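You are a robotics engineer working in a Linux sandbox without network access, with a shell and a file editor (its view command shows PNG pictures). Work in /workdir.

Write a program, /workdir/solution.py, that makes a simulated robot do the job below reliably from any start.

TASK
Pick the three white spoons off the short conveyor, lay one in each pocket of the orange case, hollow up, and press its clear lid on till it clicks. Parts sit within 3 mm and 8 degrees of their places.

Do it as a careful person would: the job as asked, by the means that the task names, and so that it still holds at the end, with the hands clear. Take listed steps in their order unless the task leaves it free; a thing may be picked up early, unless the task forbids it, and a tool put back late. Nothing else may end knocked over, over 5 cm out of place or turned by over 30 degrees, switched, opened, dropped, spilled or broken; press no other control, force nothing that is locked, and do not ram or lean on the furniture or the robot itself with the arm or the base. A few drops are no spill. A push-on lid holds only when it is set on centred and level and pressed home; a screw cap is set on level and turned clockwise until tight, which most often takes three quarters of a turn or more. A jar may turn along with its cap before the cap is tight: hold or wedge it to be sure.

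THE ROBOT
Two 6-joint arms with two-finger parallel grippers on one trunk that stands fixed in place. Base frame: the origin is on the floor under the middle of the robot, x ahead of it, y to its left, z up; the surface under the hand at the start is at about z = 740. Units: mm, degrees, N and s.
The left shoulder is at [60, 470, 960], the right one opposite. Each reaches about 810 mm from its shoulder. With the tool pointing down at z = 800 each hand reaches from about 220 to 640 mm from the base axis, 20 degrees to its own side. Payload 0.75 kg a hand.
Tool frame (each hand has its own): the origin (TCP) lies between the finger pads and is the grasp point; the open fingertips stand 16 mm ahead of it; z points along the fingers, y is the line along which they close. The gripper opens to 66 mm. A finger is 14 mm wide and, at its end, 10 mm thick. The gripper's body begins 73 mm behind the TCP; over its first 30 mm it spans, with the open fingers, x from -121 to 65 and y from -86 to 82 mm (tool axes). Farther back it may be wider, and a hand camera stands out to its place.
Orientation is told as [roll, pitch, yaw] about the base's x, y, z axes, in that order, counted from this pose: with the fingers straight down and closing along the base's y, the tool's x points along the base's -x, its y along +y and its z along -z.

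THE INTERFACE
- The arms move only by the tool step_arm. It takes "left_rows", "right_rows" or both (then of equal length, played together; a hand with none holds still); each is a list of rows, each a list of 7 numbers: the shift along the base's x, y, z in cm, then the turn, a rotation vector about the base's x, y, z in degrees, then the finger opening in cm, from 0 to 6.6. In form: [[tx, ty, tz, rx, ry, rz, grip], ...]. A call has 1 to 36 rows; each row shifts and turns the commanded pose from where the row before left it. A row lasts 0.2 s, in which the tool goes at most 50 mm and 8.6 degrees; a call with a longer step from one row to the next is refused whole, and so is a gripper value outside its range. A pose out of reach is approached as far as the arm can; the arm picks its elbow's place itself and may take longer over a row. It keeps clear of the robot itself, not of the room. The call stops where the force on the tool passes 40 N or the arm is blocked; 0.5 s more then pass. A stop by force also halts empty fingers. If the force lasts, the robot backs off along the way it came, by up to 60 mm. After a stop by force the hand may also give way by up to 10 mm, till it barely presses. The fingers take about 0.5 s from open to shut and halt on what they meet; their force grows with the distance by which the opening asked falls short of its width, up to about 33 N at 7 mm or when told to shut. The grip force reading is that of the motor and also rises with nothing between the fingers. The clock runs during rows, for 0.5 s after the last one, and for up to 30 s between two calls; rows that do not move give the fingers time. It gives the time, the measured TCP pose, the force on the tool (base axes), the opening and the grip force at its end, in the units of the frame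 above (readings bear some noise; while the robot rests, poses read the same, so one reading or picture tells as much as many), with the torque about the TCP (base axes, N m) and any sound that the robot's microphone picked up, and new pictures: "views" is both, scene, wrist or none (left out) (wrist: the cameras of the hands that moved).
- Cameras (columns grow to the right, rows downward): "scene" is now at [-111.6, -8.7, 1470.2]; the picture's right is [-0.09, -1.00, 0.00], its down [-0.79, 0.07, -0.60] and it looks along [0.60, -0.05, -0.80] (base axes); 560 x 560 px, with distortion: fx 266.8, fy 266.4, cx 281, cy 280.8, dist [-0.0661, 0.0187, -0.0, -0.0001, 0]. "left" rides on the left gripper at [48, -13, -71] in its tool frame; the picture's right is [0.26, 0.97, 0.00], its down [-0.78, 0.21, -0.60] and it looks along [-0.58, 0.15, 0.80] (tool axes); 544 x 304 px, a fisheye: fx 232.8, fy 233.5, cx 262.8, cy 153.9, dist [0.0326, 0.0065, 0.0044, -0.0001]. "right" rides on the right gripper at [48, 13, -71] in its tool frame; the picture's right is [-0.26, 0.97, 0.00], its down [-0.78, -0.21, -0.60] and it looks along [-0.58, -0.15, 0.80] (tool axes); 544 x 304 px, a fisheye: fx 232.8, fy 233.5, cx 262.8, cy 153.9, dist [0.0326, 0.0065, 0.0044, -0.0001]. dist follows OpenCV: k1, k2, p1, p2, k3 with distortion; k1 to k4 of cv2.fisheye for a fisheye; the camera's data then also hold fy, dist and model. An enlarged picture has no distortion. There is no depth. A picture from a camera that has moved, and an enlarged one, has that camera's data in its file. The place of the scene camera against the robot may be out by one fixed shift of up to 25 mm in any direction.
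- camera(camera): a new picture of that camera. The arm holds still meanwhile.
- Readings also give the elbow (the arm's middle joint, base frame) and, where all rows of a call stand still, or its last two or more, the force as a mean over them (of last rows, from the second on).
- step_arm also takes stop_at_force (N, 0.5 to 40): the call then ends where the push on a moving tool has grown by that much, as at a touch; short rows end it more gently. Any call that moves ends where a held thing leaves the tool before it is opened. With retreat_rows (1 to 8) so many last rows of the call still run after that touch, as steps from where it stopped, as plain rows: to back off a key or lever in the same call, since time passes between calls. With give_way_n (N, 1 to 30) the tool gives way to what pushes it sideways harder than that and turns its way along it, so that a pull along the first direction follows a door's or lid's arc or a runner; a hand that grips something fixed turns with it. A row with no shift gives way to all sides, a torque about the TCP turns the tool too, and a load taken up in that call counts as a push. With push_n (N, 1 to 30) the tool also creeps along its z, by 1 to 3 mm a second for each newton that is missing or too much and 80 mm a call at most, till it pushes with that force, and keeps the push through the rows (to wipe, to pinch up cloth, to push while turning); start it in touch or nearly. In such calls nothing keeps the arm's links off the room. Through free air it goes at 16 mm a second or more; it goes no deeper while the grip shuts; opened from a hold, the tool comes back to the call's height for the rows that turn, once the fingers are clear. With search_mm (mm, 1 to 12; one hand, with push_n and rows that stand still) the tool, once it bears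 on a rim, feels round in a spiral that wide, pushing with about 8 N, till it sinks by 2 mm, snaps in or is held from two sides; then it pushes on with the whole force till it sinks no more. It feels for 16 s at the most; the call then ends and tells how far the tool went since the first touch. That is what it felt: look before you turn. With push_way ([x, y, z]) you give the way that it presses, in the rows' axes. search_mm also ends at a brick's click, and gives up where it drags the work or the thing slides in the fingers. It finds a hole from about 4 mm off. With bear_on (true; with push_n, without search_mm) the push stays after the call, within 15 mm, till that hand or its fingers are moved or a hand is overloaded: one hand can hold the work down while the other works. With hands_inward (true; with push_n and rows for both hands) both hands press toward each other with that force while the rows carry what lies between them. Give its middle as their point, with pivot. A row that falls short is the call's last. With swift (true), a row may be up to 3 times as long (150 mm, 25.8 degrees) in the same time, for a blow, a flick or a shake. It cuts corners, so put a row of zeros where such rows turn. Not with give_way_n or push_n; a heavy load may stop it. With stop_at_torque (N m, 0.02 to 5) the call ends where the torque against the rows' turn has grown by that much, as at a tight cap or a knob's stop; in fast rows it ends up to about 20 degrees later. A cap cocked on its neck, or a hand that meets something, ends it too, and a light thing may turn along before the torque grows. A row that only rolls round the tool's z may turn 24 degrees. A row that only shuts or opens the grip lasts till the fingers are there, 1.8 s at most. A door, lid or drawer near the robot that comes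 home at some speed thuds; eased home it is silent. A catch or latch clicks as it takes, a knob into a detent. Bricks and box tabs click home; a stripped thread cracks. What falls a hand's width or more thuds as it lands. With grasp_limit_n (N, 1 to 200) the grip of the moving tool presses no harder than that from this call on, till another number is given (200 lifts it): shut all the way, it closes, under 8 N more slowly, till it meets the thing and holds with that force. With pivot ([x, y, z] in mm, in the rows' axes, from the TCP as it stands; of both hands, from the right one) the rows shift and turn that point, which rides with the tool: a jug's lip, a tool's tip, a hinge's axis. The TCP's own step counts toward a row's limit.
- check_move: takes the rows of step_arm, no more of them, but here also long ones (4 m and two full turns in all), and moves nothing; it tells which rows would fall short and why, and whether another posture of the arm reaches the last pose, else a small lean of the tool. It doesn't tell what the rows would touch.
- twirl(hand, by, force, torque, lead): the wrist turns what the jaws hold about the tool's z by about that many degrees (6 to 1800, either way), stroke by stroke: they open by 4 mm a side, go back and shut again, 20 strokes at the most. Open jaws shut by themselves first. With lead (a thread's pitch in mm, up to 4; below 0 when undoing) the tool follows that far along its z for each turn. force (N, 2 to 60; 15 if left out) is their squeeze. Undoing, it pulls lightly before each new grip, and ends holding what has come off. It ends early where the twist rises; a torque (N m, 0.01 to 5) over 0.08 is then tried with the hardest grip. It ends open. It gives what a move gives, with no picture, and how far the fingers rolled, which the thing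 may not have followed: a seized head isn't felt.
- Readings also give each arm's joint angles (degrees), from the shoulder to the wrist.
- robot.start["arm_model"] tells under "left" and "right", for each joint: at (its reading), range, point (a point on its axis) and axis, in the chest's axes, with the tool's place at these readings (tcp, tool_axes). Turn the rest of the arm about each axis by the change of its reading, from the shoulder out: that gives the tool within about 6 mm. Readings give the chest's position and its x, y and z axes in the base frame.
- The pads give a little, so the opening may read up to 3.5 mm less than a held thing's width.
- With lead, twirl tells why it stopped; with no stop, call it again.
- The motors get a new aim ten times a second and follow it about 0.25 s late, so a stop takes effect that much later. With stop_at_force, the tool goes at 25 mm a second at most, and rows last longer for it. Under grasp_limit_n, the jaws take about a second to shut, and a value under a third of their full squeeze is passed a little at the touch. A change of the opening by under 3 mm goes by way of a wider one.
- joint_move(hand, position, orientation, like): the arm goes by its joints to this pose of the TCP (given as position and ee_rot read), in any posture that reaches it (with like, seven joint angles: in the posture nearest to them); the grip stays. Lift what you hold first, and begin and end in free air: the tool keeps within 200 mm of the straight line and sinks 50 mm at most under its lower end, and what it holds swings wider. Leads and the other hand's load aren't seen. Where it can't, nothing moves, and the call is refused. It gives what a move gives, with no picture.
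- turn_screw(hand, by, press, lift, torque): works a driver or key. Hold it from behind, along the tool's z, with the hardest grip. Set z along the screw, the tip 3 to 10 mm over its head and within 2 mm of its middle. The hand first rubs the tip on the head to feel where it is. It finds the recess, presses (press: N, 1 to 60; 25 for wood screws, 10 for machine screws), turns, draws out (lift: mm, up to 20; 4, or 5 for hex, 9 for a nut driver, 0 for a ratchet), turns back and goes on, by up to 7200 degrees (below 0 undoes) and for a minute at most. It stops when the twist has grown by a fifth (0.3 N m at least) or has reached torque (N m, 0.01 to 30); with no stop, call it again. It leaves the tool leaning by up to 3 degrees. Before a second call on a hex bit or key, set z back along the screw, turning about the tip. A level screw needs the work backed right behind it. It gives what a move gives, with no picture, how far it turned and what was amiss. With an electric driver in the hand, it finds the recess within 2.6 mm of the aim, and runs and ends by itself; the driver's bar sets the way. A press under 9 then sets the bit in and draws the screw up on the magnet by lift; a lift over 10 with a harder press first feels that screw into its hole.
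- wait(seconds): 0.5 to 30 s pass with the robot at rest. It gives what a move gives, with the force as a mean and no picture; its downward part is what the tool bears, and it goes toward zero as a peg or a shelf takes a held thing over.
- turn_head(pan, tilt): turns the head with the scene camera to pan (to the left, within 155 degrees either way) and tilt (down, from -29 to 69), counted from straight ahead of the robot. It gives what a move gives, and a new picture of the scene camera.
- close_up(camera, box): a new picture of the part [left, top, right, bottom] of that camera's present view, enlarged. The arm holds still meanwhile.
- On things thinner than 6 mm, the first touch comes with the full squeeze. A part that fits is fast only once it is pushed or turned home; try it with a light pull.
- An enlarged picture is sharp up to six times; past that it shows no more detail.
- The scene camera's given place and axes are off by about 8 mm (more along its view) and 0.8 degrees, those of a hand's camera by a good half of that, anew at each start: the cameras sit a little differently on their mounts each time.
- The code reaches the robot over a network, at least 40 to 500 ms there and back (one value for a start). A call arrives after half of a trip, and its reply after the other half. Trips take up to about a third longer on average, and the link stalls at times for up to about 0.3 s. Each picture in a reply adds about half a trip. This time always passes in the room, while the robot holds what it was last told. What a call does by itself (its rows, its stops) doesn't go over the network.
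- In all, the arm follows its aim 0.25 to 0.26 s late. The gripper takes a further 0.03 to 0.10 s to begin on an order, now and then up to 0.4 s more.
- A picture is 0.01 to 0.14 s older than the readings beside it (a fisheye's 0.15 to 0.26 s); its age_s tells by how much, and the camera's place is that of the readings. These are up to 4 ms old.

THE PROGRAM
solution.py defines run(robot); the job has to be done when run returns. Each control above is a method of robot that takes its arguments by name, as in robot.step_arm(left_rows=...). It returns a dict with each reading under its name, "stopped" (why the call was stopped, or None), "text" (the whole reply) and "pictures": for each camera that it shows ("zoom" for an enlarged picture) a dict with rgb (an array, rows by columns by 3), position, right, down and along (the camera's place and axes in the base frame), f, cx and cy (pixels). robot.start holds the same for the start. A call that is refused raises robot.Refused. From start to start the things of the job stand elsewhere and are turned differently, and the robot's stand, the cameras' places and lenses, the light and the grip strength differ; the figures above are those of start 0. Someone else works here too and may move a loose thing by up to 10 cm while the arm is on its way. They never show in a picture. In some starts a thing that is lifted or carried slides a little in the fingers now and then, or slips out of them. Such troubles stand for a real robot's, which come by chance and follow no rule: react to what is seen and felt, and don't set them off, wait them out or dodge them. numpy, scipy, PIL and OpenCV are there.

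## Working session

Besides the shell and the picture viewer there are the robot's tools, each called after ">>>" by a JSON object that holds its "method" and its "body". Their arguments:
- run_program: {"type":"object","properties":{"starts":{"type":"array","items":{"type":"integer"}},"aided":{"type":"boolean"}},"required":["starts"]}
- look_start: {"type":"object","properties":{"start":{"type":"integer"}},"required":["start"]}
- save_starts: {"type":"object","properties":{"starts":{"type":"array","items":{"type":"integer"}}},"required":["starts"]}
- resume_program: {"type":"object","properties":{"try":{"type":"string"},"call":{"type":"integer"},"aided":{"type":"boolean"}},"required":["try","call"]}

Start 0 reads:
time_s: 0.0
left_position: [264.2, 118.2, 1075.5]
left_ee_rot: [1.0, 0.7, -0.2]
left_ft_force: [0.2, 0.0, 0.1]
left_wrist_torque: [0.0, -0.01, -0.03]
left_gripper_width: 65.9
left_gripper_force: 0.0
left_joint angles: [59.8, 10.4, 0.0, 73.6, 0.1, 97.2, 59.6]
left_elbow: [117.1, 371.2, 1245.7]
right_position: [389.8, -147.1, 965.9]
right_ee_rot: [-0.8, 0.7, 0.3]
right_ft_force: [0.0, 0.6, -0.2]
right_wrist_torque: [-0.02, 0.0, -0.01]
right_gripper_width: 66.1
right_gripper_force: 0.0
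right_joint angles: [44.4, 22.4, 0.0, 77.0, 0.0, 81.7, 44.1]
right_elbow: [179.5, -349.8, 1214.4]
chest position: [0.1, 0.2, 960.1]
chest axes: [[1.0, 0.0004, 0.0], [-0.0004, 1.0, 0.0], [0.0, 0.0, 1.0]]
head pan, tilt: [-5.2, 52.8]
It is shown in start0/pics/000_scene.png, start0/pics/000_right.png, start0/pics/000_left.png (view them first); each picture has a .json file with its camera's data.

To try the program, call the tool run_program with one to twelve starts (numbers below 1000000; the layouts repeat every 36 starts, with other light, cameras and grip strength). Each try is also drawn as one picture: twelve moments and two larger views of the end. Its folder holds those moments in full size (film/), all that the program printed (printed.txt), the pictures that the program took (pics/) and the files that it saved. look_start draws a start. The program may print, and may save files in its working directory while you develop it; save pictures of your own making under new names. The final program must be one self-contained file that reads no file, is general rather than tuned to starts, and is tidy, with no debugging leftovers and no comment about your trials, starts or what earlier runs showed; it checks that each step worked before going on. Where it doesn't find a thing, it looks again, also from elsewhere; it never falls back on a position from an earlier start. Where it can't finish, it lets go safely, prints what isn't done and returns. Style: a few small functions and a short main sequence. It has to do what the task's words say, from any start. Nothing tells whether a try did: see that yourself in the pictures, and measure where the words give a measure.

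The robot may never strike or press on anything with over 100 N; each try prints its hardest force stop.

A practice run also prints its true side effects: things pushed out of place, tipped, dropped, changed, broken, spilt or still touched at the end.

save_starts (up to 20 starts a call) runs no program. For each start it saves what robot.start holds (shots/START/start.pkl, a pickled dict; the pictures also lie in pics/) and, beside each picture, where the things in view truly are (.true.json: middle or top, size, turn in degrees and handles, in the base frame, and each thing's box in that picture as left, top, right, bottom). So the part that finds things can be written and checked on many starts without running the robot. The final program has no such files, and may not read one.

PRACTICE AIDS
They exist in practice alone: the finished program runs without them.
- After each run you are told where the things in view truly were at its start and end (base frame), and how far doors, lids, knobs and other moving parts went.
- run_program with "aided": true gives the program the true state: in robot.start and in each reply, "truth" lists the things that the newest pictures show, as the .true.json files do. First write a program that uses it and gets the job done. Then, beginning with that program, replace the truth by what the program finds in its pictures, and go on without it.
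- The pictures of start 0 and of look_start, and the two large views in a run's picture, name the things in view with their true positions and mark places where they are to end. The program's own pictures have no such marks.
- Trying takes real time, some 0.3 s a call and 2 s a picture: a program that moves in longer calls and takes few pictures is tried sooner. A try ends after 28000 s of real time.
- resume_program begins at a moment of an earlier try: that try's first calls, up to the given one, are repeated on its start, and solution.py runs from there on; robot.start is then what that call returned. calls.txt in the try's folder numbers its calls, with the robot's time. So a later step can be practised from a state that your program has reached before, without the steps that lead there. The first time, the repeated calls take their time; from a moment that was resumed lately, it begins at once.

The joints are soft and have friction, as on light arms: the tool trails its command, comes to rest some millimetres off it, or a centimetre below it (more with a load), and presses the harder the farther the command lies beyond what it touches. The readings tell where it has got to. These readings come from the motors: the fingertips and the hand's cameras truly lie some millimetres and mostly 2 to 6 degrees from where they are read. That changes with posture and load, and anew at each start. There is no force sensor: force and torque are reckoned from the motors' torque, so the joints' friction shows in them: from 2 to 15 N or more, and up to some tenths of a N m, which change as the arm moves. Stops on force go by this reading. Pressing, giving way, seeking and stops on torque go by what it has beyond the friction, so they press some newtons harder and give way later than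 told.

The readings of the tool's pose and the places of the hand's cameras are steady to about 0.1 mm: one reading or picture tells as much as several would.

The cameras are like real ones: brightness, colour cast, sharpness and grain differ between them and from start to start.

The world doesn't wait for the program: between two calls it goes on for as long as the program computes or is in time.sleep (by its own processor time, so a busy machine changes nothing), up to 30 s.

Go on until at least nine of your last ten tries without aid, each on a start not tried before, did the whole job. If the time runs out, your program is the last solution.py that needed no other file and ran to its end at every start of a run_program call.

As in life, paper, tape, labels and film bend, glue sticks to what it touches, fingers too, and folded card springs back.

```bash
cd /workdir; ls -laR . | head -50; cat start0/pics/*.json; nproc; python3 -c "import cv2, scipy, numpy; print(cv2.__version__, scipy.__version__, numpy.__version__)"
```

```text
.:
total 16
drwxr-xr-x  4 agent agent 4096 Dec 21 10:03 .
drwxr-xr-x 22 root  root  4096 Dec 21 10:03 ..
drwxr-xr-x  2 agent agent 4096 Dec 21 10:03 pics
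drwxr-xr-x  3 agent agent 4096 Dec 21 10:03 start0

./pics:
total 8
drwxr-xr-x 2 agent agent 4096 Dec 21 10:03 .
drwxr-xr-x 4 agent agent 4096 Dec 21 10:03 ..

./start0:
total 12
drwxr-xr-x 3 agent agent 4096 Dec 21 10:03 .
drwxr-xr-x 4 agent agent 4096 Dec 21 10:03 ..
drwxr-xr-x 2 agent agent 4096 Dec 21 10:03 pics

./start0/pics:
total 764
drwxr-xr-x 2 agent agent   4096 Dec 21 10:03 .
drwxr-xr-x 3 agent agent   4096 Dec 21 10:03 ..
-rw-r--r-- 1 agent agent    270 Jan  1  1970 000_left.json
-rw-r--r-- 1 agent agent 205702 Jan  1  1970 000_left.png
-rw-r--r-- 1 agent agent    273 Jan  1  1970 000_right.json
-rw-r--r-- 1 agent agent 204560 Jan  1  1970 000_right.png
-rw-r--r-- 1 agent agent    274 Jan  1  1970 000_scene.json
-rw-r--r-- 1 agent agent 346926 Jan  1  1970 000_scene.png
{"position": [215.7, 104.5, 1146.6], "right": [-0.252, 0.9675, 0.0185], "down": [0.7828, 0.1925, 0.5918], "along": [0.5691, 0.1636, -0.8059], "f": 232.8, "cx": 262.8, "cy": 153.9, "fy": 233.5, "dist": [0.0326, 0.0065, 0.0044, -0.0001], "model": "fisheye", "age_s": 0.21}{"position": [343.9, -134.2, 1037.7], "right": [0.2513, 0.9677, -0.0179], "down": [0.7836, -0.1926, 0.5906], "along": [0.5681, -0.1624, -0.8068], "f": 232.8, "cx": 262.8, "cy": 153.9, "fy": 233.5, "dist": [0.0326, 0.0065, 0.0044, -0.0001], "model": "fisheye", "age_s": 0.2}{"position": [-111.6, -8.7, 1470.2], "right": [-0.0907, -0.9959, 0.0], "down": [-0.7932, 0.0722, -0.6047], "along": [0.6022, -0.0548, -0.7965], "f": 266.8, "cx": 281.0, "cy": 280.8, "fy": 266.4, "dist": [-0.0661, 0.0187, -0.0, -0.0001, 0], "model": "radial", "age_s": 0.098}2
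4.12.0 1.16.1 2.3.5
```

View /workdir/start0/pics/000_scene.png

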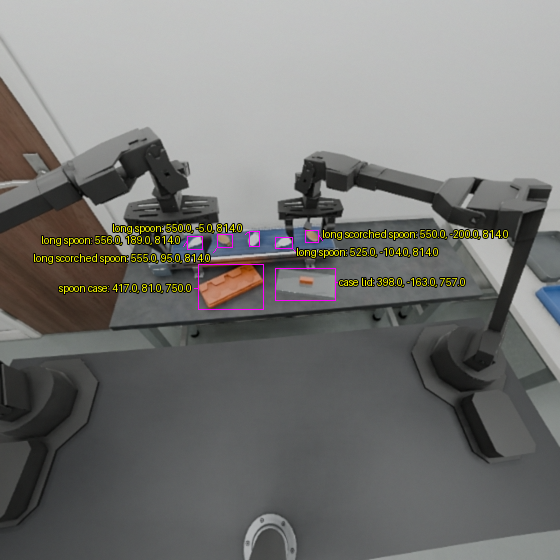

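View /workdir/start0/pics/000_right.png

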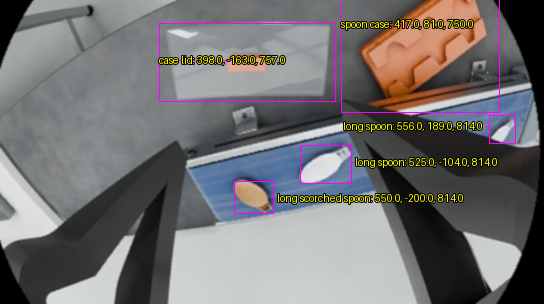

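View /workdir/start0/pics/000_left.png

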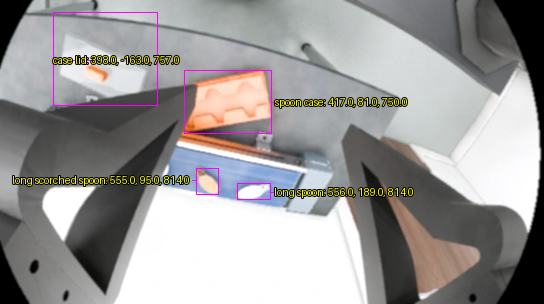

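>>> {"method": "save_starts", "body": {"starts": [0,1,2,3,4,5,6,7,8,9,10,11,12,13,14,15,16,17,18,19]}}

```text
shots/0: start.pkl, pics/000_scene.true.json, pics/000_right.true.json, pics/000_left.true.json
shots/1: start.pkl, pics/000_scene.true.json, pics/000_right.true.json, pics/000_left.true.json
shots/2: start.pkl, pics/000_scene.true.json, pics/000_right.true.json, pics/000_left.true.json
shots/3: start.pkl, pics/000_scene.true.json, pics/000_right.true.json, pics/000_left.true.json
shots/4: start.pkl, pics/000_scene.true.json, pics/000_right.true.json, pics/000_left.true.json
shots/5: start.pkl, pics/000_scene.true.json, pics/000_right.true.json, pics/000_left.true.json
shots/6: start.pkl, pics/000_scene.true.json, pics/000_right.true.json, pics/000_left.true.json
shots/7: start.pkl, pics/000_scene.true.json, pics/000_right.true.json, pics/000_left.true.json
shots/8: start.pkl, pics/000_scene.true.json, pics/000_right.true.json, pics/000_left.true.json
shots/9: start.pkl, pics/000_scene.true.json, pics/000_right.true.json, pics/000_left.true.json
shots/10: start.pkl, pics/000_scene.true.json, pics/000_right.true.json, pics/000_left.true.json
shots/11: start.pkl, pics/000_scene.true.json, pics/000_right.true.json, pics/000_left.true.json
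shots/12: start.pkl, pics/000_scene.true.json, pics/000_right.true.json, pics/000_left.true.json
shots/13: start.pkl, pics/000_scene.true.json, pics/000_right.true.json, pics/000_left.true.json
shots/14: start.pkl, pics/000_scene.true.json, pics/000_right.true.json, pics/000_left.true.json
shots/15: start.pkl, pics/000_scene.true.json, pics/000_right.true.json, pics/000_left.true.json
shots/16: start.pkl, pics/000_scene.true.json, pics/000_right.true.json, pics/000_left.true.json
shots/17: start.pkl, pics/000_scene.true.json, pics/000_right.true.json, pics/000_left.true.json
shots/18: start.pkl, pics/000_scene.true.json, pics/000_right.true.json, pics/000_left.true.json
shots/19: start.pkl, pics/000_scene.true.json, pics/000_right.true.json, pics/000_left.true.json
```

>>> {"method": "look_start", "body": {"start": 1}}

```text
time_s: 0.0
left_position: [272.4, 98.8, 1076.2]
left_ee_rot: [1.1, 0.6, -0.1]
left_ft_force: [-0.2, 0.0, -0.8]
left_wrist_torque: [0.01, 0.02, -0.03]
left_gripper_width: 66.0
left_gripper_force: 0.1
left_joint angles: [60.2, 15.0, 0.0, 67.1, 0.0, 99.2, 60.1]
left_elbow: [129.7, 353.2, 1235.3]
right_position: [342.7, -240.2, 1059.5]
right_ee_rot: [-0.8, 0.9, 0.1]
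right_ft_force: [-0.8, -0.5, -0.1]
right_wrist_torque: [0.06, -0.01, 0.0]
right_gripper_width: 66.1
right_gripper_force: 0.0
right_joint angles: [39.1, 1.7, 0.0, 88.0, 0.0, 91.5, 39.0]
right_elbow: [113.9, -427.1, 1260.2]
chest position: [-0.1, -0.1, 959.9]
chest axes: [[1.0, 0.0004, 0.0], [-0.0004, 1.0, 0.0], [0.0, 0.0, 1.0]]
head pan, tilt: [-16.3, 58.8]
pictures: runs/002_start1/pics/000_scene.png, runs/002_start1/pics/000_right.png, runs/002_start1/pics/000_left.png
```

>>> {"method": "save_starts", "body": {"starts": [20,21,22,23,24,25,26,27,28,29,30,31,32,33,34,35]}}

```text
shots/20: start.pkl, pics/000_scene.true.json, pics/000_right.true.json, pics/000_left.true.json
shots/21: start.pkl, pics/000_scene.true.json, pics/000_right.true.json, pics/000_left.true.json
shots/22: start.pkl, pics/000_scene.true.json, pics/000_right.true.json, pics/000_left.true.json
shots/23: start.pkl, pics/000_scene.true.json, pics/000_right.true.json, pics/000_left.true.json
shots/24: start.pkl, pics/000_scene.true.json, pics/000_right.true.json, pics/000_left.true.json
shots/25: start.pkl, pics/000_scene.true.json, pics/000_right.true.json, pics/000_left.true.json
shots/26: start.pkl, pics/000_scene.true.json, pics/000_right.true.json, pics/000_left.true.json
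shots/27: start.pkl, pics/000_scene.true.json, pics/000_right.true.json, pics/000_left.true.json
shots/28: start.pkl, pics/000_scene.true.json, pics/000_right.true.json, pics/000_left.true.json
shots/29: start.pkl, pics/000_scene.true.json, pics/000_right.true.json, pics/000_left.true.json
shots/30: start.pkl, pics/000_scene.true.json, pics/000_right.true.json, pics/000_left.true.json
shots/31: start.pkl, pics/000_scene.true.json, pics/000_right.true.json, pics/000_left.true.json
shots/32: start.pkl, pics/000_scene.true.json, pics/000_right.true.json, pics/000_left.true.json
shots/33: start.pkl, pics/000_scene.true.json, pics/000_right.true.json, pics/000_left.true.json
shots/34: start.pkl, pics/000_scene.true.json, pics/000_right.true.json, pics/000_left.true.json
shots/35: start.pkl, pics/000_scene.true.json, pics/000_right.true.json, pics/000_left.true.json
```

```bash
cd /workdir; cat shots/0/pics/000_scene.true.json; echo; python3 -c "
import pickle
d=pickle.load(open('shots/0/start.pkl','rb'))
for k,v in d.items():
    if k=='pictures':
        for c,p in v.items(): print(c,{kk:(vv.shape if kk=='rgb' else vv) for kk,vv in p.items()})
    else: print(k,':',v)
"
```

```text
{"time_s": 0.0, "things": [{"name": "spoon case", "centre": [417.0, 81.0, 750.0], "size": [192.0, 92.0, 21.0], "yaw": 116.0, "tilt": 0, "foot_top_z": [740.0, 761.0], "box": [198, 264, 263, 309]}, {"name": "long spoon", "centre": [556.0, 189.0, 814.0], "size": [68.0, 34.0, 8.0], "yaw": -52.0, "tilt": 0, "foot_top_z": [810.0, 818.0], "box": [187, 236, 202, 249]}, {"name": "long spoon", "centre": [550.0, -5.0, 814.0], "size": [68.0, 34.0, 8.0], "yaw": 162.0, "tilt": 0, "foot_top_z": [810.0, 818.0], "box": [249, 231, 259, 246]}, {"name": "long spoon", "centre": [525.0, -104.0, 814.0], "size": [68.0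, 34.0, 8.0], "yaw": -65.0, "tilt": 0, "foot_top_z": [810.0, 818.0], "box": [275, 237, 292, 248]}, {"name": "case lid", "centre": [398.0, -163.0, 757.0], "size": [191.0, 91.0, 34.0], "yaw": -105.0, "tilt": 0, "foot_top_z": [740.0, 774.0], "box": [275, 268, 335, 300]}, {"name": "long scorched spoon", "centre": [550.0, -200.0, 814.0], "size": [68.0, 34.0, 8.0], "yaw": -160.0, "tilt": 0, "foot_top_z": [810.0, 818.0], "box": [305, 230, 318, 242]}, {"name": "long scorched spoon", "centre": [555.0, 95.0, 814.0], "size": [68.0, 34.0, 8.0], "yaw": 38.0, "tilt": 0, "foot_top_z": [810.0, 818.0], "box": [217, 234, 232, 247]}]}
stopped : None
text : time_s: 0.0
left_position: [264.2, 118.2, 1075.5]
left_ee_rot: [1.0, 0.7, -0.2]
left_ft_force: [0.2, 0.0, 0.1]
left_wrist_torque: [0.0, -0.01, -0.03]
left_gripper_width: 65.9
left_gripper_force: 0.0
left_joint angles: [59.8, 10.4, 0.0, 73.6, 0.1, 97.2, 59.6]
left_elbow: [117.1, 371.2, 1245.7]
right_position: [389.8, -147.1, 965.9]
right_ee_rot: [-0.8, 0.7, 0.3]
right_ft_force: [0.0, 0.6, -0.2]
right_wrist_torque: [-0.02, 0.0, -0.01]
right_gripper_width: 66.1
right_gripper_force: 0.0
right_joint angles: [44.4, 22.4, 0.0, 77.0, 0.0, 81.7, 44.1]
right_elbow: [179.5, -349.8, 1214.4]
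chest position: [0.1, 0.2, 960.1]
chest axes: [[1.0, 0.0004, 0.0], [-0.0004, 1.0, 0.0], [0.0, 0.0, 1.0]]
head pan, tilt: [-5.2, 52.8]
time_s : 0.0
left_position : [264.2, 118.2, 1075.5]
left_ee_rot : [1.0, 0.7, -0.2]
left_ft_force : [0.2, 0.0, 0.1]
left_wrist_torque : [0.0, -0.01, -0.03]
left_gripper_width : 65.9
left_gripper_force : 0.0
left_joint angles : [59.8, 10.4, 0.0, 73.6, 0.1, 97.2, 59.6]
left_elbow : [117.1, 371.2, 1245.7]
right_position : [389.8, -147.1, 965.9]
right_ee_rot : [-0.8, 0.7, 0.3]
right_ft_force : [0.0, 0.6, -0.2]
right_wrist_torque : [-0.02, 0.0, -0.01]
right_gripper_width : 66.1
right_gripper_force : 0.0
right_joint angles : [44.4, 22.4, 0.0, 77.0, 0.0, 81.7, 44.1]
right_elbow : [179.5, -349.8, 1214.4]
chest position : [0.1, 0.2, 960.1]
chest axes : [[1.0, 0.0004, 0.0], [-0.0004, 1.0, 0.0], [0.0, 0.0, 1.0]]
head pan, tilt : [-5.2, 52.8]
scene {'position': array([-111.6,   -8.7, 1470.2]), 'right': array([-0.0907, -0.9959,  0.    ]), 'down': array([-0.7932,  0.0722, -0.6047]), 'along': array([ 0.6022, -0.0548, -0.7965]), 'f': 266.8, 'cx': 281.0, 'cy': 280.8, 'fy': 266.4, 'dist': array([-0.0661,  0.0187, -0.    , -0.0001,  0.    ]), 'model': 'radial', 'age_s': 0.098, 'rgb': (560, 560, 3)}
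right {'position': array([ 343.9, -134.2, 1037.7]), 'right': array([ 0.2513,  0.9677, -0.0179]), 'down': array([ 0.7836, -0.1926,  0.5906]), 'along': array([ 0.5681, -0.1624, -0.8068]), 'f': 232.8, 'cx': 262.8, 'cy': 153.9, 'fy': 233.5, 'dist': array([ 0.0326,  0.0065,  0.0044, -0.0001]), 'model': 'fisheye', 'age_s': 0.2, 'rgb': (304, 544, 3)}
left {'position': array([ 215.7,  104.5, 1146.6]), 'right': array([-0.252 ,  0.9675,  0.0185]), 'down': array([0.7828, 0.1925, 0.5918]), 'along': array([ 0.5691,  0.1636, -0.8059]), 'f': 232.8, 'cx': 262.8, 'cy': 153.9, 'fy': 233.5, 'dist': array([ 0.0326,  0.0065,  0.0044, -0.0001]), 'model': 'fisheye', 'age_s': 0.21, 'rgb': (304, 544, 3)}
arm_model : {'left': {'at': [59.81, 10.43, 0.0, 73.64, 0.11, 97.17, 59.57], 'range': [[-175.0, 175.0], [-104.0, 70.0], [0.0, 0.0], [2.0, 178.0], [-175.0, 175.0], [-105.0, 126.0], [-175.0, 175.0]], 'point': [[60.0, 470.0, -48.0], [60.0, 470.0, 0.0], [60.0, 470.0, 0.0], [116.8, 372.4, 284.3], [216.8, 200.5, 304.9], [266.8, 114.5, 315.3], [265.5, 116.4, 210.5]], 'axis': [[0.0, 0.0, -1.0], [0.8644, 0.5028, 0.0], [0.0, 0.0, 0.0], [0.8644, 0.5028, 0.0], [-0.5001, 0.8598, -0.1033], [0.8645, 0.5027, -0.0019], [0.0125, -0.0178, 0.9998]], 'slides': [False, False, False, False, False, False, False], 'tcp': [264.4, 118.0, 115.6], 'tool_axes': [[-0.9999, 0.0036, 0.0118], [0.0038, 0.9998, 0.0177], [-0.0117, 0.0178, -0.9998]]}, 'right': {'at': [44.42, 22.37, 0.0, 77.03, -0.05, 81.74, 44.1], 'range': [[-175.0, 175.0], [-104.0, 70.0], [0.0, 0.0], [2.0, 178.0], [-175.0, 175.0], [-105.0, 126.0], [-175.0, 175.0]], 'point': [[60.0, -470.0, -48.1], [60.0, -470.0, 0.0], [60.0, -470.0, 0.0], [180.9, -351.5, 254.7], [321.8, -213.4, 222.1], [392.3, -144.4, 205.7], [390.8, -145.9, 101.0]], 'axis': [[0.0, 0.0, 1.0], [-0.7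, 0.7142, 0.0], [0.0, 0.0, 0.0], [-0.7, 0.7142, 0.0], [0.7046, 0.6905, -0.1634], [-0.7, 0.7141, -0.0008], [-0.0137, -0.0145, -0.9998]], 'slides': [False, False, False, False, False, False, False], 'tcp': [389.6, -147.3, 6.0], 'tool_axes': [[-0.9999, -0.0048, 0.0129], [-0.005, 0.9999, -0.0144], [-0.0129, -0.0145, -0.9998]]}}
```

View /workdir/runs/002_start1/pics/000_scene.png

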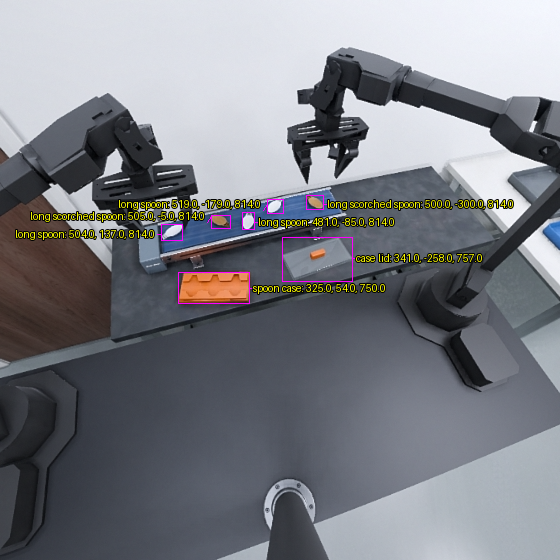

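```bash
cd /workdir; python3 -c "
import json,pickle
for s in range(36):
    t=json.load(open(f'shots/{s}/pics/000_scene.true.json'))['things']
    d=pickle.load(open(f'shots/{s}/start.pkl','rb'))
    print(s,'L',d['left_position'],'R',d['right_position'],d['head pan, tilt'], d['pictures']['scene']['position'])
    for x in t: print('    ',x['name'],x['centre'],x['size'],x['yaw'],x['tilt'],x['foot_top_z'], {k:v for k,v in x.items() if k not in ('name','centre','size','yaw','tilt','foot_top_z','box')})
"
```

```text
0 L [264.2, 118.2, 1075.5] R [389.8, -147.1, 965.9] [-5.2, 52.8] [-111.6   -8.7 1470.2]
     spoon case [417.0, 81.0, 750.0] [192.0, 92.0, 21.0] 116.0 0 [740.0, 761.0] {}
     long spoon [556.0, 189.0, 814.0] [68.0, 34.0, 8.0] -52.0 0 [810.0, 818.0] {}
     long spoon [550.0, -5.0, 814.0] [68.0, 34.0, 8.0] 162.0 0 [810.0, 818.0] {}
     long spoon [525.0, -104.0, 814.0] [68.0, 34.0, 8.0] -65.0 0 [810.0, 818.0] {}
     case lid [398.0, -163.0, 757.0] [191.0, 91.0, 34.0] -105.0 0 [740.0, 774.0] {}
     long scorched spoon [550.0, -200.0, 814.0] [68.0, 34.0, 8.0] -160.0 0 [810.0, 818.0] {}
     long scorched spoon [555.0, 95.0, 814.0] [68.0, 34.0, 8.0] 38.0 0 [810.0, 818.0] {}
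1 L [272.4, 98.8, 1076.2] R [342.7, -240.2, 1059.5] [-16.3, 58.8] [-124.1  -24.3 1460.5]
     spoon case [325.0, 54.0, 750.0] [192.0, 92.0, 21.0] 75.0 0 [740.0, 761.0] {}
     long spoon [504.0, 137.0, 814.0] [68.0, 34.0, 8.0] -62.0 0 [810.0, 818.0] {}
     long spoon [481.0, -85.0, 814.0] [68.0, 34.0, 8.0] 162.0 0 [810.0, 818.0] {}
     long spoon [519.0, -179.0, 814.0] [68.0, 34.0, 8.0] 132.0 0 [810.0, 818.0] {}
     case lid [341.0, -258.0, 757.0] [191.0, 91.0, 34.0] 95.0 0 [740.0, 774.0] {}
     long scorched spoon [500.0, -300.0, 814.0] [68.0, 34.0, 8.0] -160.0 0 [810.0, 818.0] {}
     long scorched spoon [505.0, -5.0, 814.0] [68.0, 34.0, 8.0] 38.0 0 [810.0, 818.0] {}
2 L [306.8, 176.9, 1090.6] R [347.6, -688.0, 965.4] [3.6, 43.0] [ -98.4    6.9 1487.7]
     spoon case [395.0, 132.0, 750.0] [192.0, 92.0, 21.0] -78.0 0 [740.0, 761.0] {}
     long spoon [505.0, 223.0, 814.0] [68.0, 34.0, 8.0] 130.0 0 [810.0, 818.0] {}
     long spoon [536.0, -11.0, 814.0] [68.0, 34.0, 8.0] -14.0 0 [810.0, 818.0] {}
     long spoon [542.0, -93.0, 814.0] [68.0, 34.0, 8.0] -66.0 0 [810.0, 818.0] {}
     case lid [403.0, -108.0, 757.0] [191.0, 91.0, 34.0] -90.0 0 [740.0, 774.0] {}
     long scorched spoon [555.0, 95.0, 814.0] [68.0, 34.0, 8.0] 38.0 0 [810.0, 818.0] {}
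3 L [352.4, 225.3, 1072.0] R [340.7, -89.0, 965.2] [10.5, 47.6] [-105.6   18.7 1479.3]
     spoon case [386.0, 166.0, 750.0] [192.0, 92.0, 21.0] -91.0 0 [740.0, 761.0] {}
     long spoon [532.0, 363.0, 814.0] [68.0, 34.0, 8.0] -51.0 7 [805.0, 823.0] {}
     long spoon [544.0, 109.0, 814.0] [68.0, 34.0, 8.0] -83.0 0 [810.0, 818.0] {}
     long spoon [554.0, 24.0, 814.0] [68.0, 34.0, 8.0] 163.0 0 [810.0, 818.0] {}
     case lid [373.0, -141.0, 757.0] [191.0, 91.0, 34.0] 90.0 0 [740.0, 774.0] {}
     long scorched spoon [550.0, -100.0, 814.0] [68.0, 34.0, 8.0] -160.0 0 [810.0, 818.0] {}
     long scorched spoon [555.0, 195.0, 814.0] [68.0, 34.0, 8.0] 38.0 0 [810.0, 818.0] {}
4 L [325.8, 135.7, 1037.0] R [259.0, -129.4, 1087.2] [-4.8, 47.9] [-104.6   -8.7 1478.7]
     spoon case [307.0, 74.0, 750.0] [192.0, 92.0, 21.0] -95.0 0 [740.0, 761.0] {}
     long spoon [426.0, 172.0, 814.0] [68.0, 34.0, 8.0] -106.0 0 [810.0, 818.0] {}
     long spoon [436.0, -62.0, 814.0] [68.0, 34.0, 8.0] 93.0 0 [810.0, 818.0] {}
     long spoon [403.0, -168.0, 814.0] [68.0, 34.0, 8.0] -11.0 0 [810.0, 818.0] {}
     case lid [303.0, -222.0, 757.0] [191.0, 91.0, 34.0] -103.0 0 [740.0, 774.0] {}
     long scorched spoon [455.0, 45.0, 814.0] [68.0, 34.0, 8.0] 38.0 0 [810.0, 818.0] {}
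     long scorched spoon [450.0, -250.0, 814.0] [68.0, 34.0, 8.0] -160.0 0 [810.0, 818.0] {}
5 L [322.1, 146.2, 1056.9] R [384.9, -159.2, 965.9] [-3.7, 57.7] [-119.    -5.7 1462.3]
     spoon case [382.0, 71.0, 750.0] [192.0, 92.0, 21.0] 103.0 0 [740.0, 761.0] {}
     long spoon [555.0, 189.0, 814.0] [68.0, 34.0, 8.0] 131.0 0 [810.0, 818.0] {}
     long spoon [548.0, -34.0, 814.0] [68.0, 34.0, 8.0] 175.0 0 [810.0, 818.0] {}
     long spoon [556.0, -141.0, 814.0] [68.0, 34.0, 8.0] -78.0 0 [810.0, 818.0] {}
     case lid [368.0, -173.0, 757.0] [191.0, 91.0, 34.0] -91.0 0 [740.0, 774.0] {}
     long scorched spoon [550.0, -250.0, 814.0] [68.0, 34.0, 8.0] -160.0 0 [810.0, 818.0] {}
     long scorched spoon [555.0, 45.0, 814.0] [68.0, 34.0, 8.0] 38.0 0 [810.0, 818.0] {}
6 L [335.9, 249.4, 1091.9] R [344.8, -66.8, 965.3] [14.7, 48.4] [-108.4   25.9 1477.8]
     spoon case [344.0, 207.0, 750.0] [192.0, 92.0, 21.0] 103.0 0 [740.0, 761.0] {}
     long spoon [479.0, 258.0, 814.0] [68.0, 34.0, 8.0] -159.0 0 [810.0, 818.0] {}
     long spoon [485.0, 2.0, 814.0] [68.0, 34.0, 8.0] 157.0 0 [810.0, 818.0] {}
     long spoon [506.0, -109.0, 814.0] [68.0, 34.0, 8.0] -11.0 0 [810.0, 818.0] {}
     case lid [356.0, -82.0, 757.0] [191.0, 91.0, 34.0] -103.0 0 [740.0, 774.0] {}
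     long scorched spoon [500.0, -200.0, 814.0] [68.0, 34.0, 8.0] -160.0 0 [810.0, 818.0] {}
     long scorched spoon [505.0, 95.0, 814.0] [68.0, 34.0, 8.0] 38.0 0 [810.0, 818.0] {}
7 L [349.4, 44.3, 992.5] R [402.1, -307.2, 1066.3] [-21.8, 64.8] [-136.4  -28.3 1452.1]
     spoon case [385.0, -81.0, 750.0] [192.0, 92.0, 21.0] 100.0 0 [740.0, 761.0] {}
     long spoon [500.0, 72.0, 814.0] [68.0, 34.0, 8.0] -169.0 0 [810.0, 818.0] {}
     long spoon [505.0, -106.0, 814.0] [68.0, 34.0, 8.0] -47.0 0 [810.0, 818.0] {}
     long spoon [500.0, -201.0, 814.0] [68.0, 34.0, 8.0] -70.0 0 [810.0, 818.0] {}
     case lid [343.0, -327.0, 757.0] [191.0, 91.0, 34.0] 75.0 0 [740.0, 774.0] {}
     long scorched spoon [505.0, -5.0, 814.0] [68.0, 34.0, 8.0] 38.0 0 [810.0, 818.0] {}
     long scorched spoon [500.0, -300.0, 814.0] [68.0, 34.0, 8.0] -160.0 0 [810.0, 818.0] {}
8 L [319.5, 152.6, 1054.1] R [277.6, -79.5, 1073.6] [-6.9, 56.2] [-117.   -10.9 1464.7]
     spoon case [392.0, 93.0, 750.0] [192.0, 92.0, 21.0] 82.0 0 [740.0, 761.0] {}
     long spoon [524.0, 260.0, 814.0] [68.0, 34.0, 8.0] 132.0 0 [810.0, 818.0] {}
     long spoon [494.0, 42.0, 814.0] [68.0, 34.0, 8.0] -117.0 0 [810.0, 818.0] {}
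     long spoon [510.0, -61.0, 814.0] [68.0, 34.0, 8.0] -73.0 0 [810.0, 818.0] {}
     case lid [349.0, -132.0, 757.0] [191.0, 91.0, 34.0] 104.0 0 [740.0, 774.0] {}
     long scorched spoon [505.0, 145.0, 814.0] [68.0, 34.0, 8.0] 38.0 0 [810.0, 818.0] {}
     long scorched spoon [500.0, -150.0, 814.0] [68.0, 34.0, 8.0] -160.0 0 [810.0, 818.0] {}
9 L [351.8, 360.3, 1022.7] R [402.9, -585.5, 983.2] [24.9, 55.7] [-124.1   38.3 1465.5]
     spoon case [352.0, 345.0, 750.0] [192.0, 92.0, 21.0] -104.0 0 [740.0, 761.0] {}
     long spoon [469.0, 338.0, 814.0] [68.0, 34.0, 8.0] -130.0 0 [810.0, 818.0] {}
     long spoon [502.0, 96.0, 814.0] [68.0, 34.0, 8.0] 163.0 0 [810.0, 818.0] {}
     long spoon [484.0, -12.0, 814.0] [68.0, 34.0, 8.0] 92.0 0 [810.0, 818.0] {}
     case lid [313.0, 2.0, 757.0] [191.0, 91.0, 34.0] -90.0 0 [740.0, 774.0] {}
     long scorched spoon [505.0, 195.0, 814.0] [68.0, 34.0, 8.0] 38.0 0 [810.0, 818.0] {}
10 L [313.5, 163.9, 1055.5] R [327.4, -132.7, 999.9] [-1.8, 60.9] [-124.2   -2.6 1457.5]
     spoon case [361.0, 147.0, 750.0] [192.0, 92.0, 21.0] 101.0 0 [740.0, 761.0] {}
     long spoon [504.0, 257.0, 814.0] [68.0, 34.0, 8.0] -32.0 0 [810.0, 818.0] {}
     long spoon [490.0, -15.0, 814.0] [68.0, 34.0, 8.0] 168.0 0 [810.0, 818.0] {}
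     long spoon [510.0, -120.0, 814.0] [68.0, 34.0, 8.0] 85.0 0 [810.0, 818.0] {}
     case lid [347.0, -103.0, 757.0] [191.0, 91.0, 34.0] -104.0 0 [740.0, 774.0] {}
     long scorched spoon [500.0, -200.0, 814.0] [68.0, 34.0, 8.0] -160.0 0 [810.0, 818.0] {}
     long scorched spoon [505.0, 95.0, 814.0] [68.0, 34.0, 8.0] 38.0 0 [810.0, 818.0] {}
11 L [306.8, 177.8, 1068.4] R [328.7, -129.5, 1056.5] [-3.7, 60.7] [-124.1   -5.4 1457.8]
     spoon case [342.0, 88.0, 750.0] [192.0, 92.0, 21.0] -84.0 0 [740.0, 761.0] {}
     long spoon [472.0, 222.0, 814.0] [68.0, 34.0, 8.0] -85.0 0 [810.0, 818.0] {}
     long spoon [454.0, 10.0, 814.0] [68.0, 34.0, 8.0] 108.0 0 [810.0, 818.0] {}
     long spoon [484.0, -104.0, 814.0] [68.0, 34.0, 8.0] -85.0 0 [810.0, 818.0] {}
     case lid [375.0, -136.0, 757.0] [191.0, 91.0, 34.0] -112.0 0 [740.0, 774.0] {}
     long scorched spoon [500.0, -200.0, 814.0] [68.0, 34.0, 8.0] -160.0 0 [810.0, 818.0] {}
     long scorched spoon [505.0, 95.0, 814.0] [68.0, 34.0, 8.0] 38.0 0 [810.0, 818.0] {}
12 L [330.4, 124.7, 1009.6] R [361.4, -208.6, 1038.7] [-3.2, 60.4] [-123.4   -4.6 1458.2]
     spoon case [357.0, 11.0, 750.0] [192.0, 92.0, 21.0] 62.0 0 [740.0, 761.0] {}
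     long spoon [498.0, 156.0, 814.0] [68.0, 34.0, 8.0] 75.0 0 [810.0, 818.0] {}
     long spoon [487.0, -38.0, 814.0] [68.0, 34.0, 8.0] 161.0 0 [810.0, 818.0] {}
     long spoon [500.0, -168.0, 814.0] [68.0, 34.0, 8.0] -78.0 0 [810.0, 818.0] {}
     case lid [355.0, -288.0, 757.0] [191.0, 91.0, 34.0] -61.0 0 [740.0, 774.0] {}
     long scorched spoon [500.0, -250.0, 814.0] [68.0, 34.0, 8.0] -160.0 0 [810.0, 818.0] {}
     long scorched spoon [505.0, 45.0, 814.0] [68.0, 34.0, 8.0] 38.0 0 [810.0, 818.0] {}
13 L [321.4, 147.6, 1018.9] R [320.6, -149.2, 1060.9] [-2.6, 40.8] [ -95.8   -5.1 1491.9]
     spoon case [386.0, 86.0, 750.0] [192.0, 92.0, 21.0] -76.0 0 [740.0, 761.0] {}
     long spoon [547.0, 138.0, 814.0] [68.0, 34.0, 8.0] -114.0 0 [810.0, 818.0] {}
     long spoon [556.0, -50.0, 814.0] [68.0, 34.0, 8.0] 18.0 0 [810.0, 818.0] {}
     long spoon [542.0, -162.0, 814.0] [68.0, 34.0, 8.0] -76.0 0 [810.0, 818.0] {}
     case lid [400.0, -206.0, 757.0] [191.0, 91.0, 34.0] -100.0 0 [740.0, 774.0] {}
     long scorched spoon [555.0, 45.0, 814.0] [68.0, 34.0, 8.0] 38.0 0 [810.0, 818.0] {}
     long scorched spoon [550.0, -250.0, 814.0] [68.0, 34.0, 8.0] -160.0 0 [810.0, 818.0] {}
14 L [308.3, 173.9, 1076.8] R [338.3, -98.0, 999.2] [-5.1, 44.5] [-100.4   -9.6 1484.9]
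     spoon case [360.0, 139.0, 750.0] [192.0, 92.0, 21.0] -69.0 0 [740.0, 761.0] {}
     long spoon [514.0, 183.0, 814.0] [68.0, 34.0, 8.0] 45.0 0 [810.0, 818.0] {}
     long spoon [537.0, -12.0, 814.0] [68.0, 34.0, 8.0] -112.0 0 [810.0, 818.0] {}
     long spoon [493.0, -126.0, 814.0] [68.0, 34.0, 8.0] -178.0 0 [810.0, 818.0] {}
     case lid [345.0, -172.0, 757.0] [191.0, 91.0, 34.0] -118.0 0 [740.0, 774.0] {}
     long scorched spoon [500.0, -200.0, 814.0] [68.0, 34.0, 8.0] -160.0 0 [810.0, 818.0] {}
     long scorched spoon [505.0, 95.0, 814.0] [68.0, 34.0, 8.0] 38.0 0 [810.0, 818.0] {}
15 L [317.4, 156.9, 1023.5] R [332.3, -117.3, 1002.8] [-3.0, 44.1] [ -99.7   -5.7 1485.6]
     spoon case [335.0, 67.0, 750.0] [192.0, 92.0, 21.0] -89.0 0 [740.0, 761.0] {}
     long spoon [482.0, 186.0, 814.0] [68.0, 34.0, 8.0] -4.0 0 [810.0, 818.0] {}
     long spoon [487.0, -23.0, 814.0] [68.0, 34.0, 8.0] 164.0 0 [810.0, 818.0] {}
     long spoon [508.0, -115.0, 814.0] [68.0, 34.0, 8.0] 94.0 0 [810.0, 818.0] {}
     case lid [334.0, -166.0, 757.0] [191.0, 91.0, 34.0] 90.0 0 [740.0, 774.0] {}
     long scorched spoon [500.0, -200.0, 814.0] [68.0, 34.0, 8.0] -160.0 0 [810.0, 818.0] {}
     long scorched spoon [505.0, 95.0, 814.0] [68.0, 34.0, 8.0] 38.0 0 [810.0, 818.0] {}
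16 L [319.9, 151.8, 1028.3] R [313.7, -163.3, 1063.4] [1.2, 53.7] [-112.5    1.9 1468.7]
     spoon case [352.0, 81.0, 750.0] [192.0, 92.0, 21.0] -91.0 0 [740.0, 761.0] {}
     long spoon [503.0, 139.0, 814.0] [68.0, 34.0, 8.0] -26.0 0 [810.0, 818.0] {}
     long spoon [512.0, -65.0, 814.0] [68.0, 34.0, 8.0] -53.0 0 [810.0, 818.0] {}
     long spoon [522.0, -170.0, 814.0] [68.0, 34.0, 8.0] 38.0 0 [810.0, 818.0] {}
     case lid [357.0, -156.0, 757.0] [191.0, 91.0, 34.0] -112.0 0 [740.0, 774.0] {}
     long scorched spoon [505.0, 45.0, 814.0] [68.0, 34.0, 8.0] 38.0 0 [810.0, 818.0] {}
     long scorched spoon [500.0, -250.0, 814.0] [68.0, 34.0, 8.0] -160.0 0 [810.0, 818.0] {}
17 L [348.8, 229.8, 1070.4] R [365.1, -662.7, 956.1] [-3.2, 44.5] [-100.2   -6.  1484.8]
     spoon case [376.0, 184.0, 750.0] [192.0, 92.0, 21.0] -89.0 0 [740.0, 761.0] {}
     long spoon [579.0, 283.0, 814.0] [68.0, 34.0, 8.0] -153.0 0 [810.0, 818.0] {}
     long spoon [556.0, 16.0, 814.0] [68.0, 34.0, 8.0] 163.0 0 [810.0, 818.0] {}
     long spoon [525.0, -69.0, 814.0] [68.0, 34.0, 8.0] 53.0 0 [810.0, 818.0] {}
     case lid [419.0, -64.0, 757.0] [191.0, 91.0, 34.0] -98.0 0 [740.0, 774.0] {}
     long scorched spoon [555.0, 145.0, 814.0] [68.0, 34.0, 8.0] 38.0 0 [810.0, 818.0] {}
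     wipe tray [430.0, -1045.0, 757.0] [220.0, 220.0, 35.0] -90.0 0 [740.0, 775.0] {}
18 L [341.5, 92.9, 1040.6] R [368.5, -196.1, 1003.3] [-6.5, 57.5] [-119.1  -10.1 1462.6]
     spoon case [401.0, 23.0, 750.0] [192.0, 92.0, 21.0] -79.0 0 [740.0, 761.0] {}
     long spoon [541.0, 143.0, 814.0] [68.0, 34.0, 8.0] 172.0 0 [810.0, 818.0] {}
     long spoon [545.0, -42.0, 814.0] [68.0, 34.0, 8.0] -72.0 0 [810.0, 818.0] {}
     long spoon [556.0, -132.0, 814.0] [68.0, 34.0, 8.0] 149.0 0 [810.0, 818.0] {}
     case lid [371.0, -226.0, 757.0] [191.0, 91.0, 34.0] -92.0 0 [740.0, 774.0] {}
     long scorched spoon [550.0, -250.0, 814.0] [68.0, 34.0, 8.0] -160.0 0 [810.0, 818.0] {}
     long scorched spoon [555.0, 45.0, 814.0] [68.0, 34.0, 8.0] 38.0 0 [810.0, 818.0] {}
19 L [327.8, 132.2, 1039.0] R [335.3, -109.9, 989.8] [-4.2, 60.6] [-123.9   -6.  1458. ]
     spoon case [332.0, 89.0, 750.0] [192.0, 92.0, 21.0] -78.0 0 [740.0, 761.0] {}
     long spoon [512.0, 189.0, 814.0] [68.0, 34.0, 8.0] -93.0 0 [810.0, 818.0] {}
     long spoon [486.0, 1.0, 814.0] [68.0, 34.0, 8.0] 140.0 0 [810.0, 818.0] {}
     long spoon [491.0, -96.0, 814.0] [68.0, 34.0, 8.0] -69.0 0 [810.0, 818.0] {}
     case lid [327.0, -130.0, 757.0] [191.0, 91.0, 34.0] 90.0 0 [740.0, 774.0] {}
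     long scorched spoon [500.0, -200.0, 814.0] [68.0, 34.0, 8.0] -160.0 0 [810.0, 818.0] {}
     long scorched spoon [505.0, 95.0, 814.0] [68.0, 34.0, 8.0] 38.0 0 [810.0, 818.0] {}
20 L [318.6, 154.4, 1016.4] R [344.8, -69.7, 965.4] [3.2, 56.1] [-116.5    5.  1464.7]
     spoon case [323.0, 188.0, 750.0] [192.0, 92.0, 21.0] 90.0 0 [740.0, 761.0] {}
     long spoon [501.0, 220.0, 814.0] [68.0, 34.0, 8.0] 97.0 0 [810.0, 818.0] {}
     long spoon [495.0, -16.0, 814.0] [68.0, 34.0, 8.0] 160.0 0 [810.0, 818.0] {}
     long spoon [482.0, -100.0, 814.0] [68.0, 34.0, 8.0] -65.0 0 [810.0, 818.0] {}
     case lid [350.0, -210.0, 757.0] [191.0, 91.0, 34.0] 108.0 0 [740.0, 774.0] {}
     long scorched spoon [500.0, -200.0, 814.0] [68.0, 34.0, 8.0] -160.0 0 [810.0, 818.0] {}
     long scorched spoon [505.0, 95.0, 814.0] [68.0, 34.0, 8.0] 38.0 0 [810.0, 818.0] {}
21 L [333.3, 118.4, 1047.9] R [327.0, -132.9, 1013.4] [-1.4, 57.3] [-118.3   -2.2 1462.9]
     spoon case [411.0, 73.0, 750.0] [192.0, 92.0, 21.0] -92.0 0 [740.0, 761.0] {}
     long spoon [542.0, 193.0, 814.0] [68.0, 34.0, 8.0] 46.0 0 [810.0, 818.0] {}
     long spoon [547.0, -66.0, 814.0] [68.0, 34.0, 8.0] 95.0 0 [810.0, 818.0] {}
     long spoon [542.0, -167.0, 814.0] [68.0, 34.0, 8.0] 49.0 0 [810.0, 818.0] {}
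     case lid [394.0, -161.0, 757.0] [191.0, 91.0, 34.0] -82.0 0 [740.0, 774.0] {}
     long scorched spoon [550.0, -250.0, 814.0] [68.0, 34.0, 8.0] -160.0 0 [810.0, 818.0] {}
     long scorched spoon [555.0, 45.0, 814.0] [68.0, 34.0, 8.0] 38.0 0 [810.0, 818.0] {}
22 L [326.3, 137.1, 1041.4] R [336.5, -103.2, 1031.2] [5.5, 48.9] [-106.2    9.7 1476.8]
     spoon case [315.0, 69.0, 750.0] [192.0, 92.0, 21.0] -94.0 0 [740.0, 761.0] {}
     long spoon [436.0, 198.0, 814.0] [68.0, 34.0, 8.0] -32.0 0 [810.0, 818.0] {}
     long spoon [447.0, -9.0, 814.0] [68.0, 34.0, 8.0] -15.0 0 [810.0, 818.0] {}
     long spoon [452.0, -86.0, 814.0] [68.0, 34.0, 8.0] -80.0 0 [810.0, 818.0] {}
     case lid [282.0, -164.0, 757.0] [191.0, 91.0, 34.0] -100.0 0 [740.0, 774.0] {}
     long scorched spoon [455.0, 95.0, 814.0] [68.0, 34.0, 8.0] 38.0 0 [810.0, 818.0] {}
     long scorched spoon [450.0, -200.0, 814.0] [68.0, 34.0, 8.0] -160.0 0 [810.0, 818.0] {}
23 L [342.6, 336.5, 1033.6] R [351.1, -16.0, 995.3] [9.5, 44.4] [-101.3   17.6 1485.1]
     spoon case [349.0, 217.0, 750.0] [192.0, 92.0, 21.0] -90.0 0 [740.0, 761.0] {}
     long spoon [497.0, 314.0, 814.0] [68.0, 34.0, 8.0] -8.0 0 [810.0, 818.0] {}
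     long spoon [545.0, 82.0, 814.0] [68.0, 34.0, 8.0] 34.0 0 [810.0, 818.0] {}
     long spoon [501.0, -10.0, 814.0] [68.0, 34.0, 8.0] 25.0 0 [810.0, 818.0] {}
     case lid [338.0, -45.0, 757.0] [191.0, 91.0, 34.0] -113.0 0 [740.0, 774.0] {}
     long scorched spoon [500.0, -100.0, 814.0] [68.0, 34.0, 8.0] -160.0 0 [810.0, 818.0] {}
     long scorched spoon [505.0, 195.0, 814.0] [68.0, 34.0, 8.0] 38.0 0 [810.0, 818.0] {}
24 L [351.0, 226.9, 1030.8] R [270.3, -102.6, 1062.7] [1.7, 46.4] [-102.4    3.1 1481.4]
     spoon case [396.0, 161.0, 750.0] [192.0, 92.0, 21.0] -81.0 0 [740.0, 761.0] {}
     long spoon [556.0, 227.0, 814.0] [68.0, 34.0, 8.0] 158.0 0 [810.0, 818.0] {}
     long spoon [527.0, 11.0, 814.0] [68.0, 34.0, 8.0] 169.0 0 [810.0, 818.0] {}
     long spoon [543.0, -115.0, 814.0] [68.0, 34.0, 8.0] 93.0 0 [810.0, 818.0] {}
     case lid [405.0, -101.0, 757.0] [191.0, 91.0, 34.0] -106.0 0 [740.0, 774.0] {}
     long scorched spoon [555.0, 95.0, 814.0] [68.0, 34.0, 8.0] 38.0 0 [810.0, 818.0] {}
     long scorched spoon [550.0, -200.0, 814.0] [68.0, 34.0, 8.0] -160.0 0 [810.0, 818.0] {}
25 L [298.8, 190.8, 1093.3] R [337.4, -102.2, 1028.8] [1.7, 56.8] [-117.4    2.7 1463.7]
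     spoon case [344.0, 144.0, 750.0] [192.0, 92.0, 21.0] 87.0 0 [740.0, 761.0] {}
     long spoon [473.0, 246.0, 814.0] [68.0, 34.0, 8.0] -164.0 0 [810.0, 818.0] {}
     long spoon [489.0, -29.0, 814.0] [68.0, 34.0, 8.0] -111.0 0 [810.0, 818.0] {}
     long spoon [502.0, -126.0, 814.0] [68.0, 34.0, 8.0] -155.0 0 [810.0, 818.0] {}
     case lid [329.0, -132.0, 757.0] [191.0, 91.0, 34.0] -80.0 0 [740.0, 774.0] {}
     long scorched spoon [500.0, -200.0, 814.0] [68.0, 34.0, 8.0] -160.0 0 [810.0, 818.0] {}
     long scorched spoon [505.0, 95.0, 814.0] [68.0, 34.0, 8.0] 38.0 0 [810.0, 818.0] {}
26 L [420.2, 314.9, 1012.5] R [282.7, -54.5, 1054.5] [16.7, 54.8] [-118.2   26.5 1466.9]
     spoon case [336.0, 208.0, 750.0] [192.0, 92.0, 21.0] 103.0 0 [740.0, 761.0] {}
     long spoon [489.0, 185.0, 814.0] [68.0, 34.0, 8.0] 74.0 0 [810.0, 818.0] {}
     long spoon [487.0, -54.0, 814.0] [68.0, 34.0, 8.0] 147.0 0 [810.0, 818.0] {}
     long spoon [483.0, -121.0, 814.0] [68.0, 34.0, 8.0] 178.0 0 [810.0, 818.0] {}
     case lid [348.0, -37.0, 757.0] [191.0, 91.0, 34.0] 74.0 0 [740.0, 774.0] {}
     long scorched spoon [505.0, 95.0, 814.0] [68.0, 34.0, 8.0] 38.0 0 [810.0, 818.0] {}
     long scorched spoon [500.0, -200.0, 814.0] [68.0, 34.0, 8.0] -160.0 0 [810.0, 818.0] {}Traceback (most recent call last):
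  File "<string>", line 7, in <module>
    for x in t: print('    ',x['name'],x['centre'],x['size'],x['yaw'],x['tilt'],x['foot_top_z'], {k:v for k,v in x.items() if k not in ('name','centre','size','yaw','tilt','foot_top_z','box')})
                                                   ~^^^^^^^^
KeyError: 'size'
```

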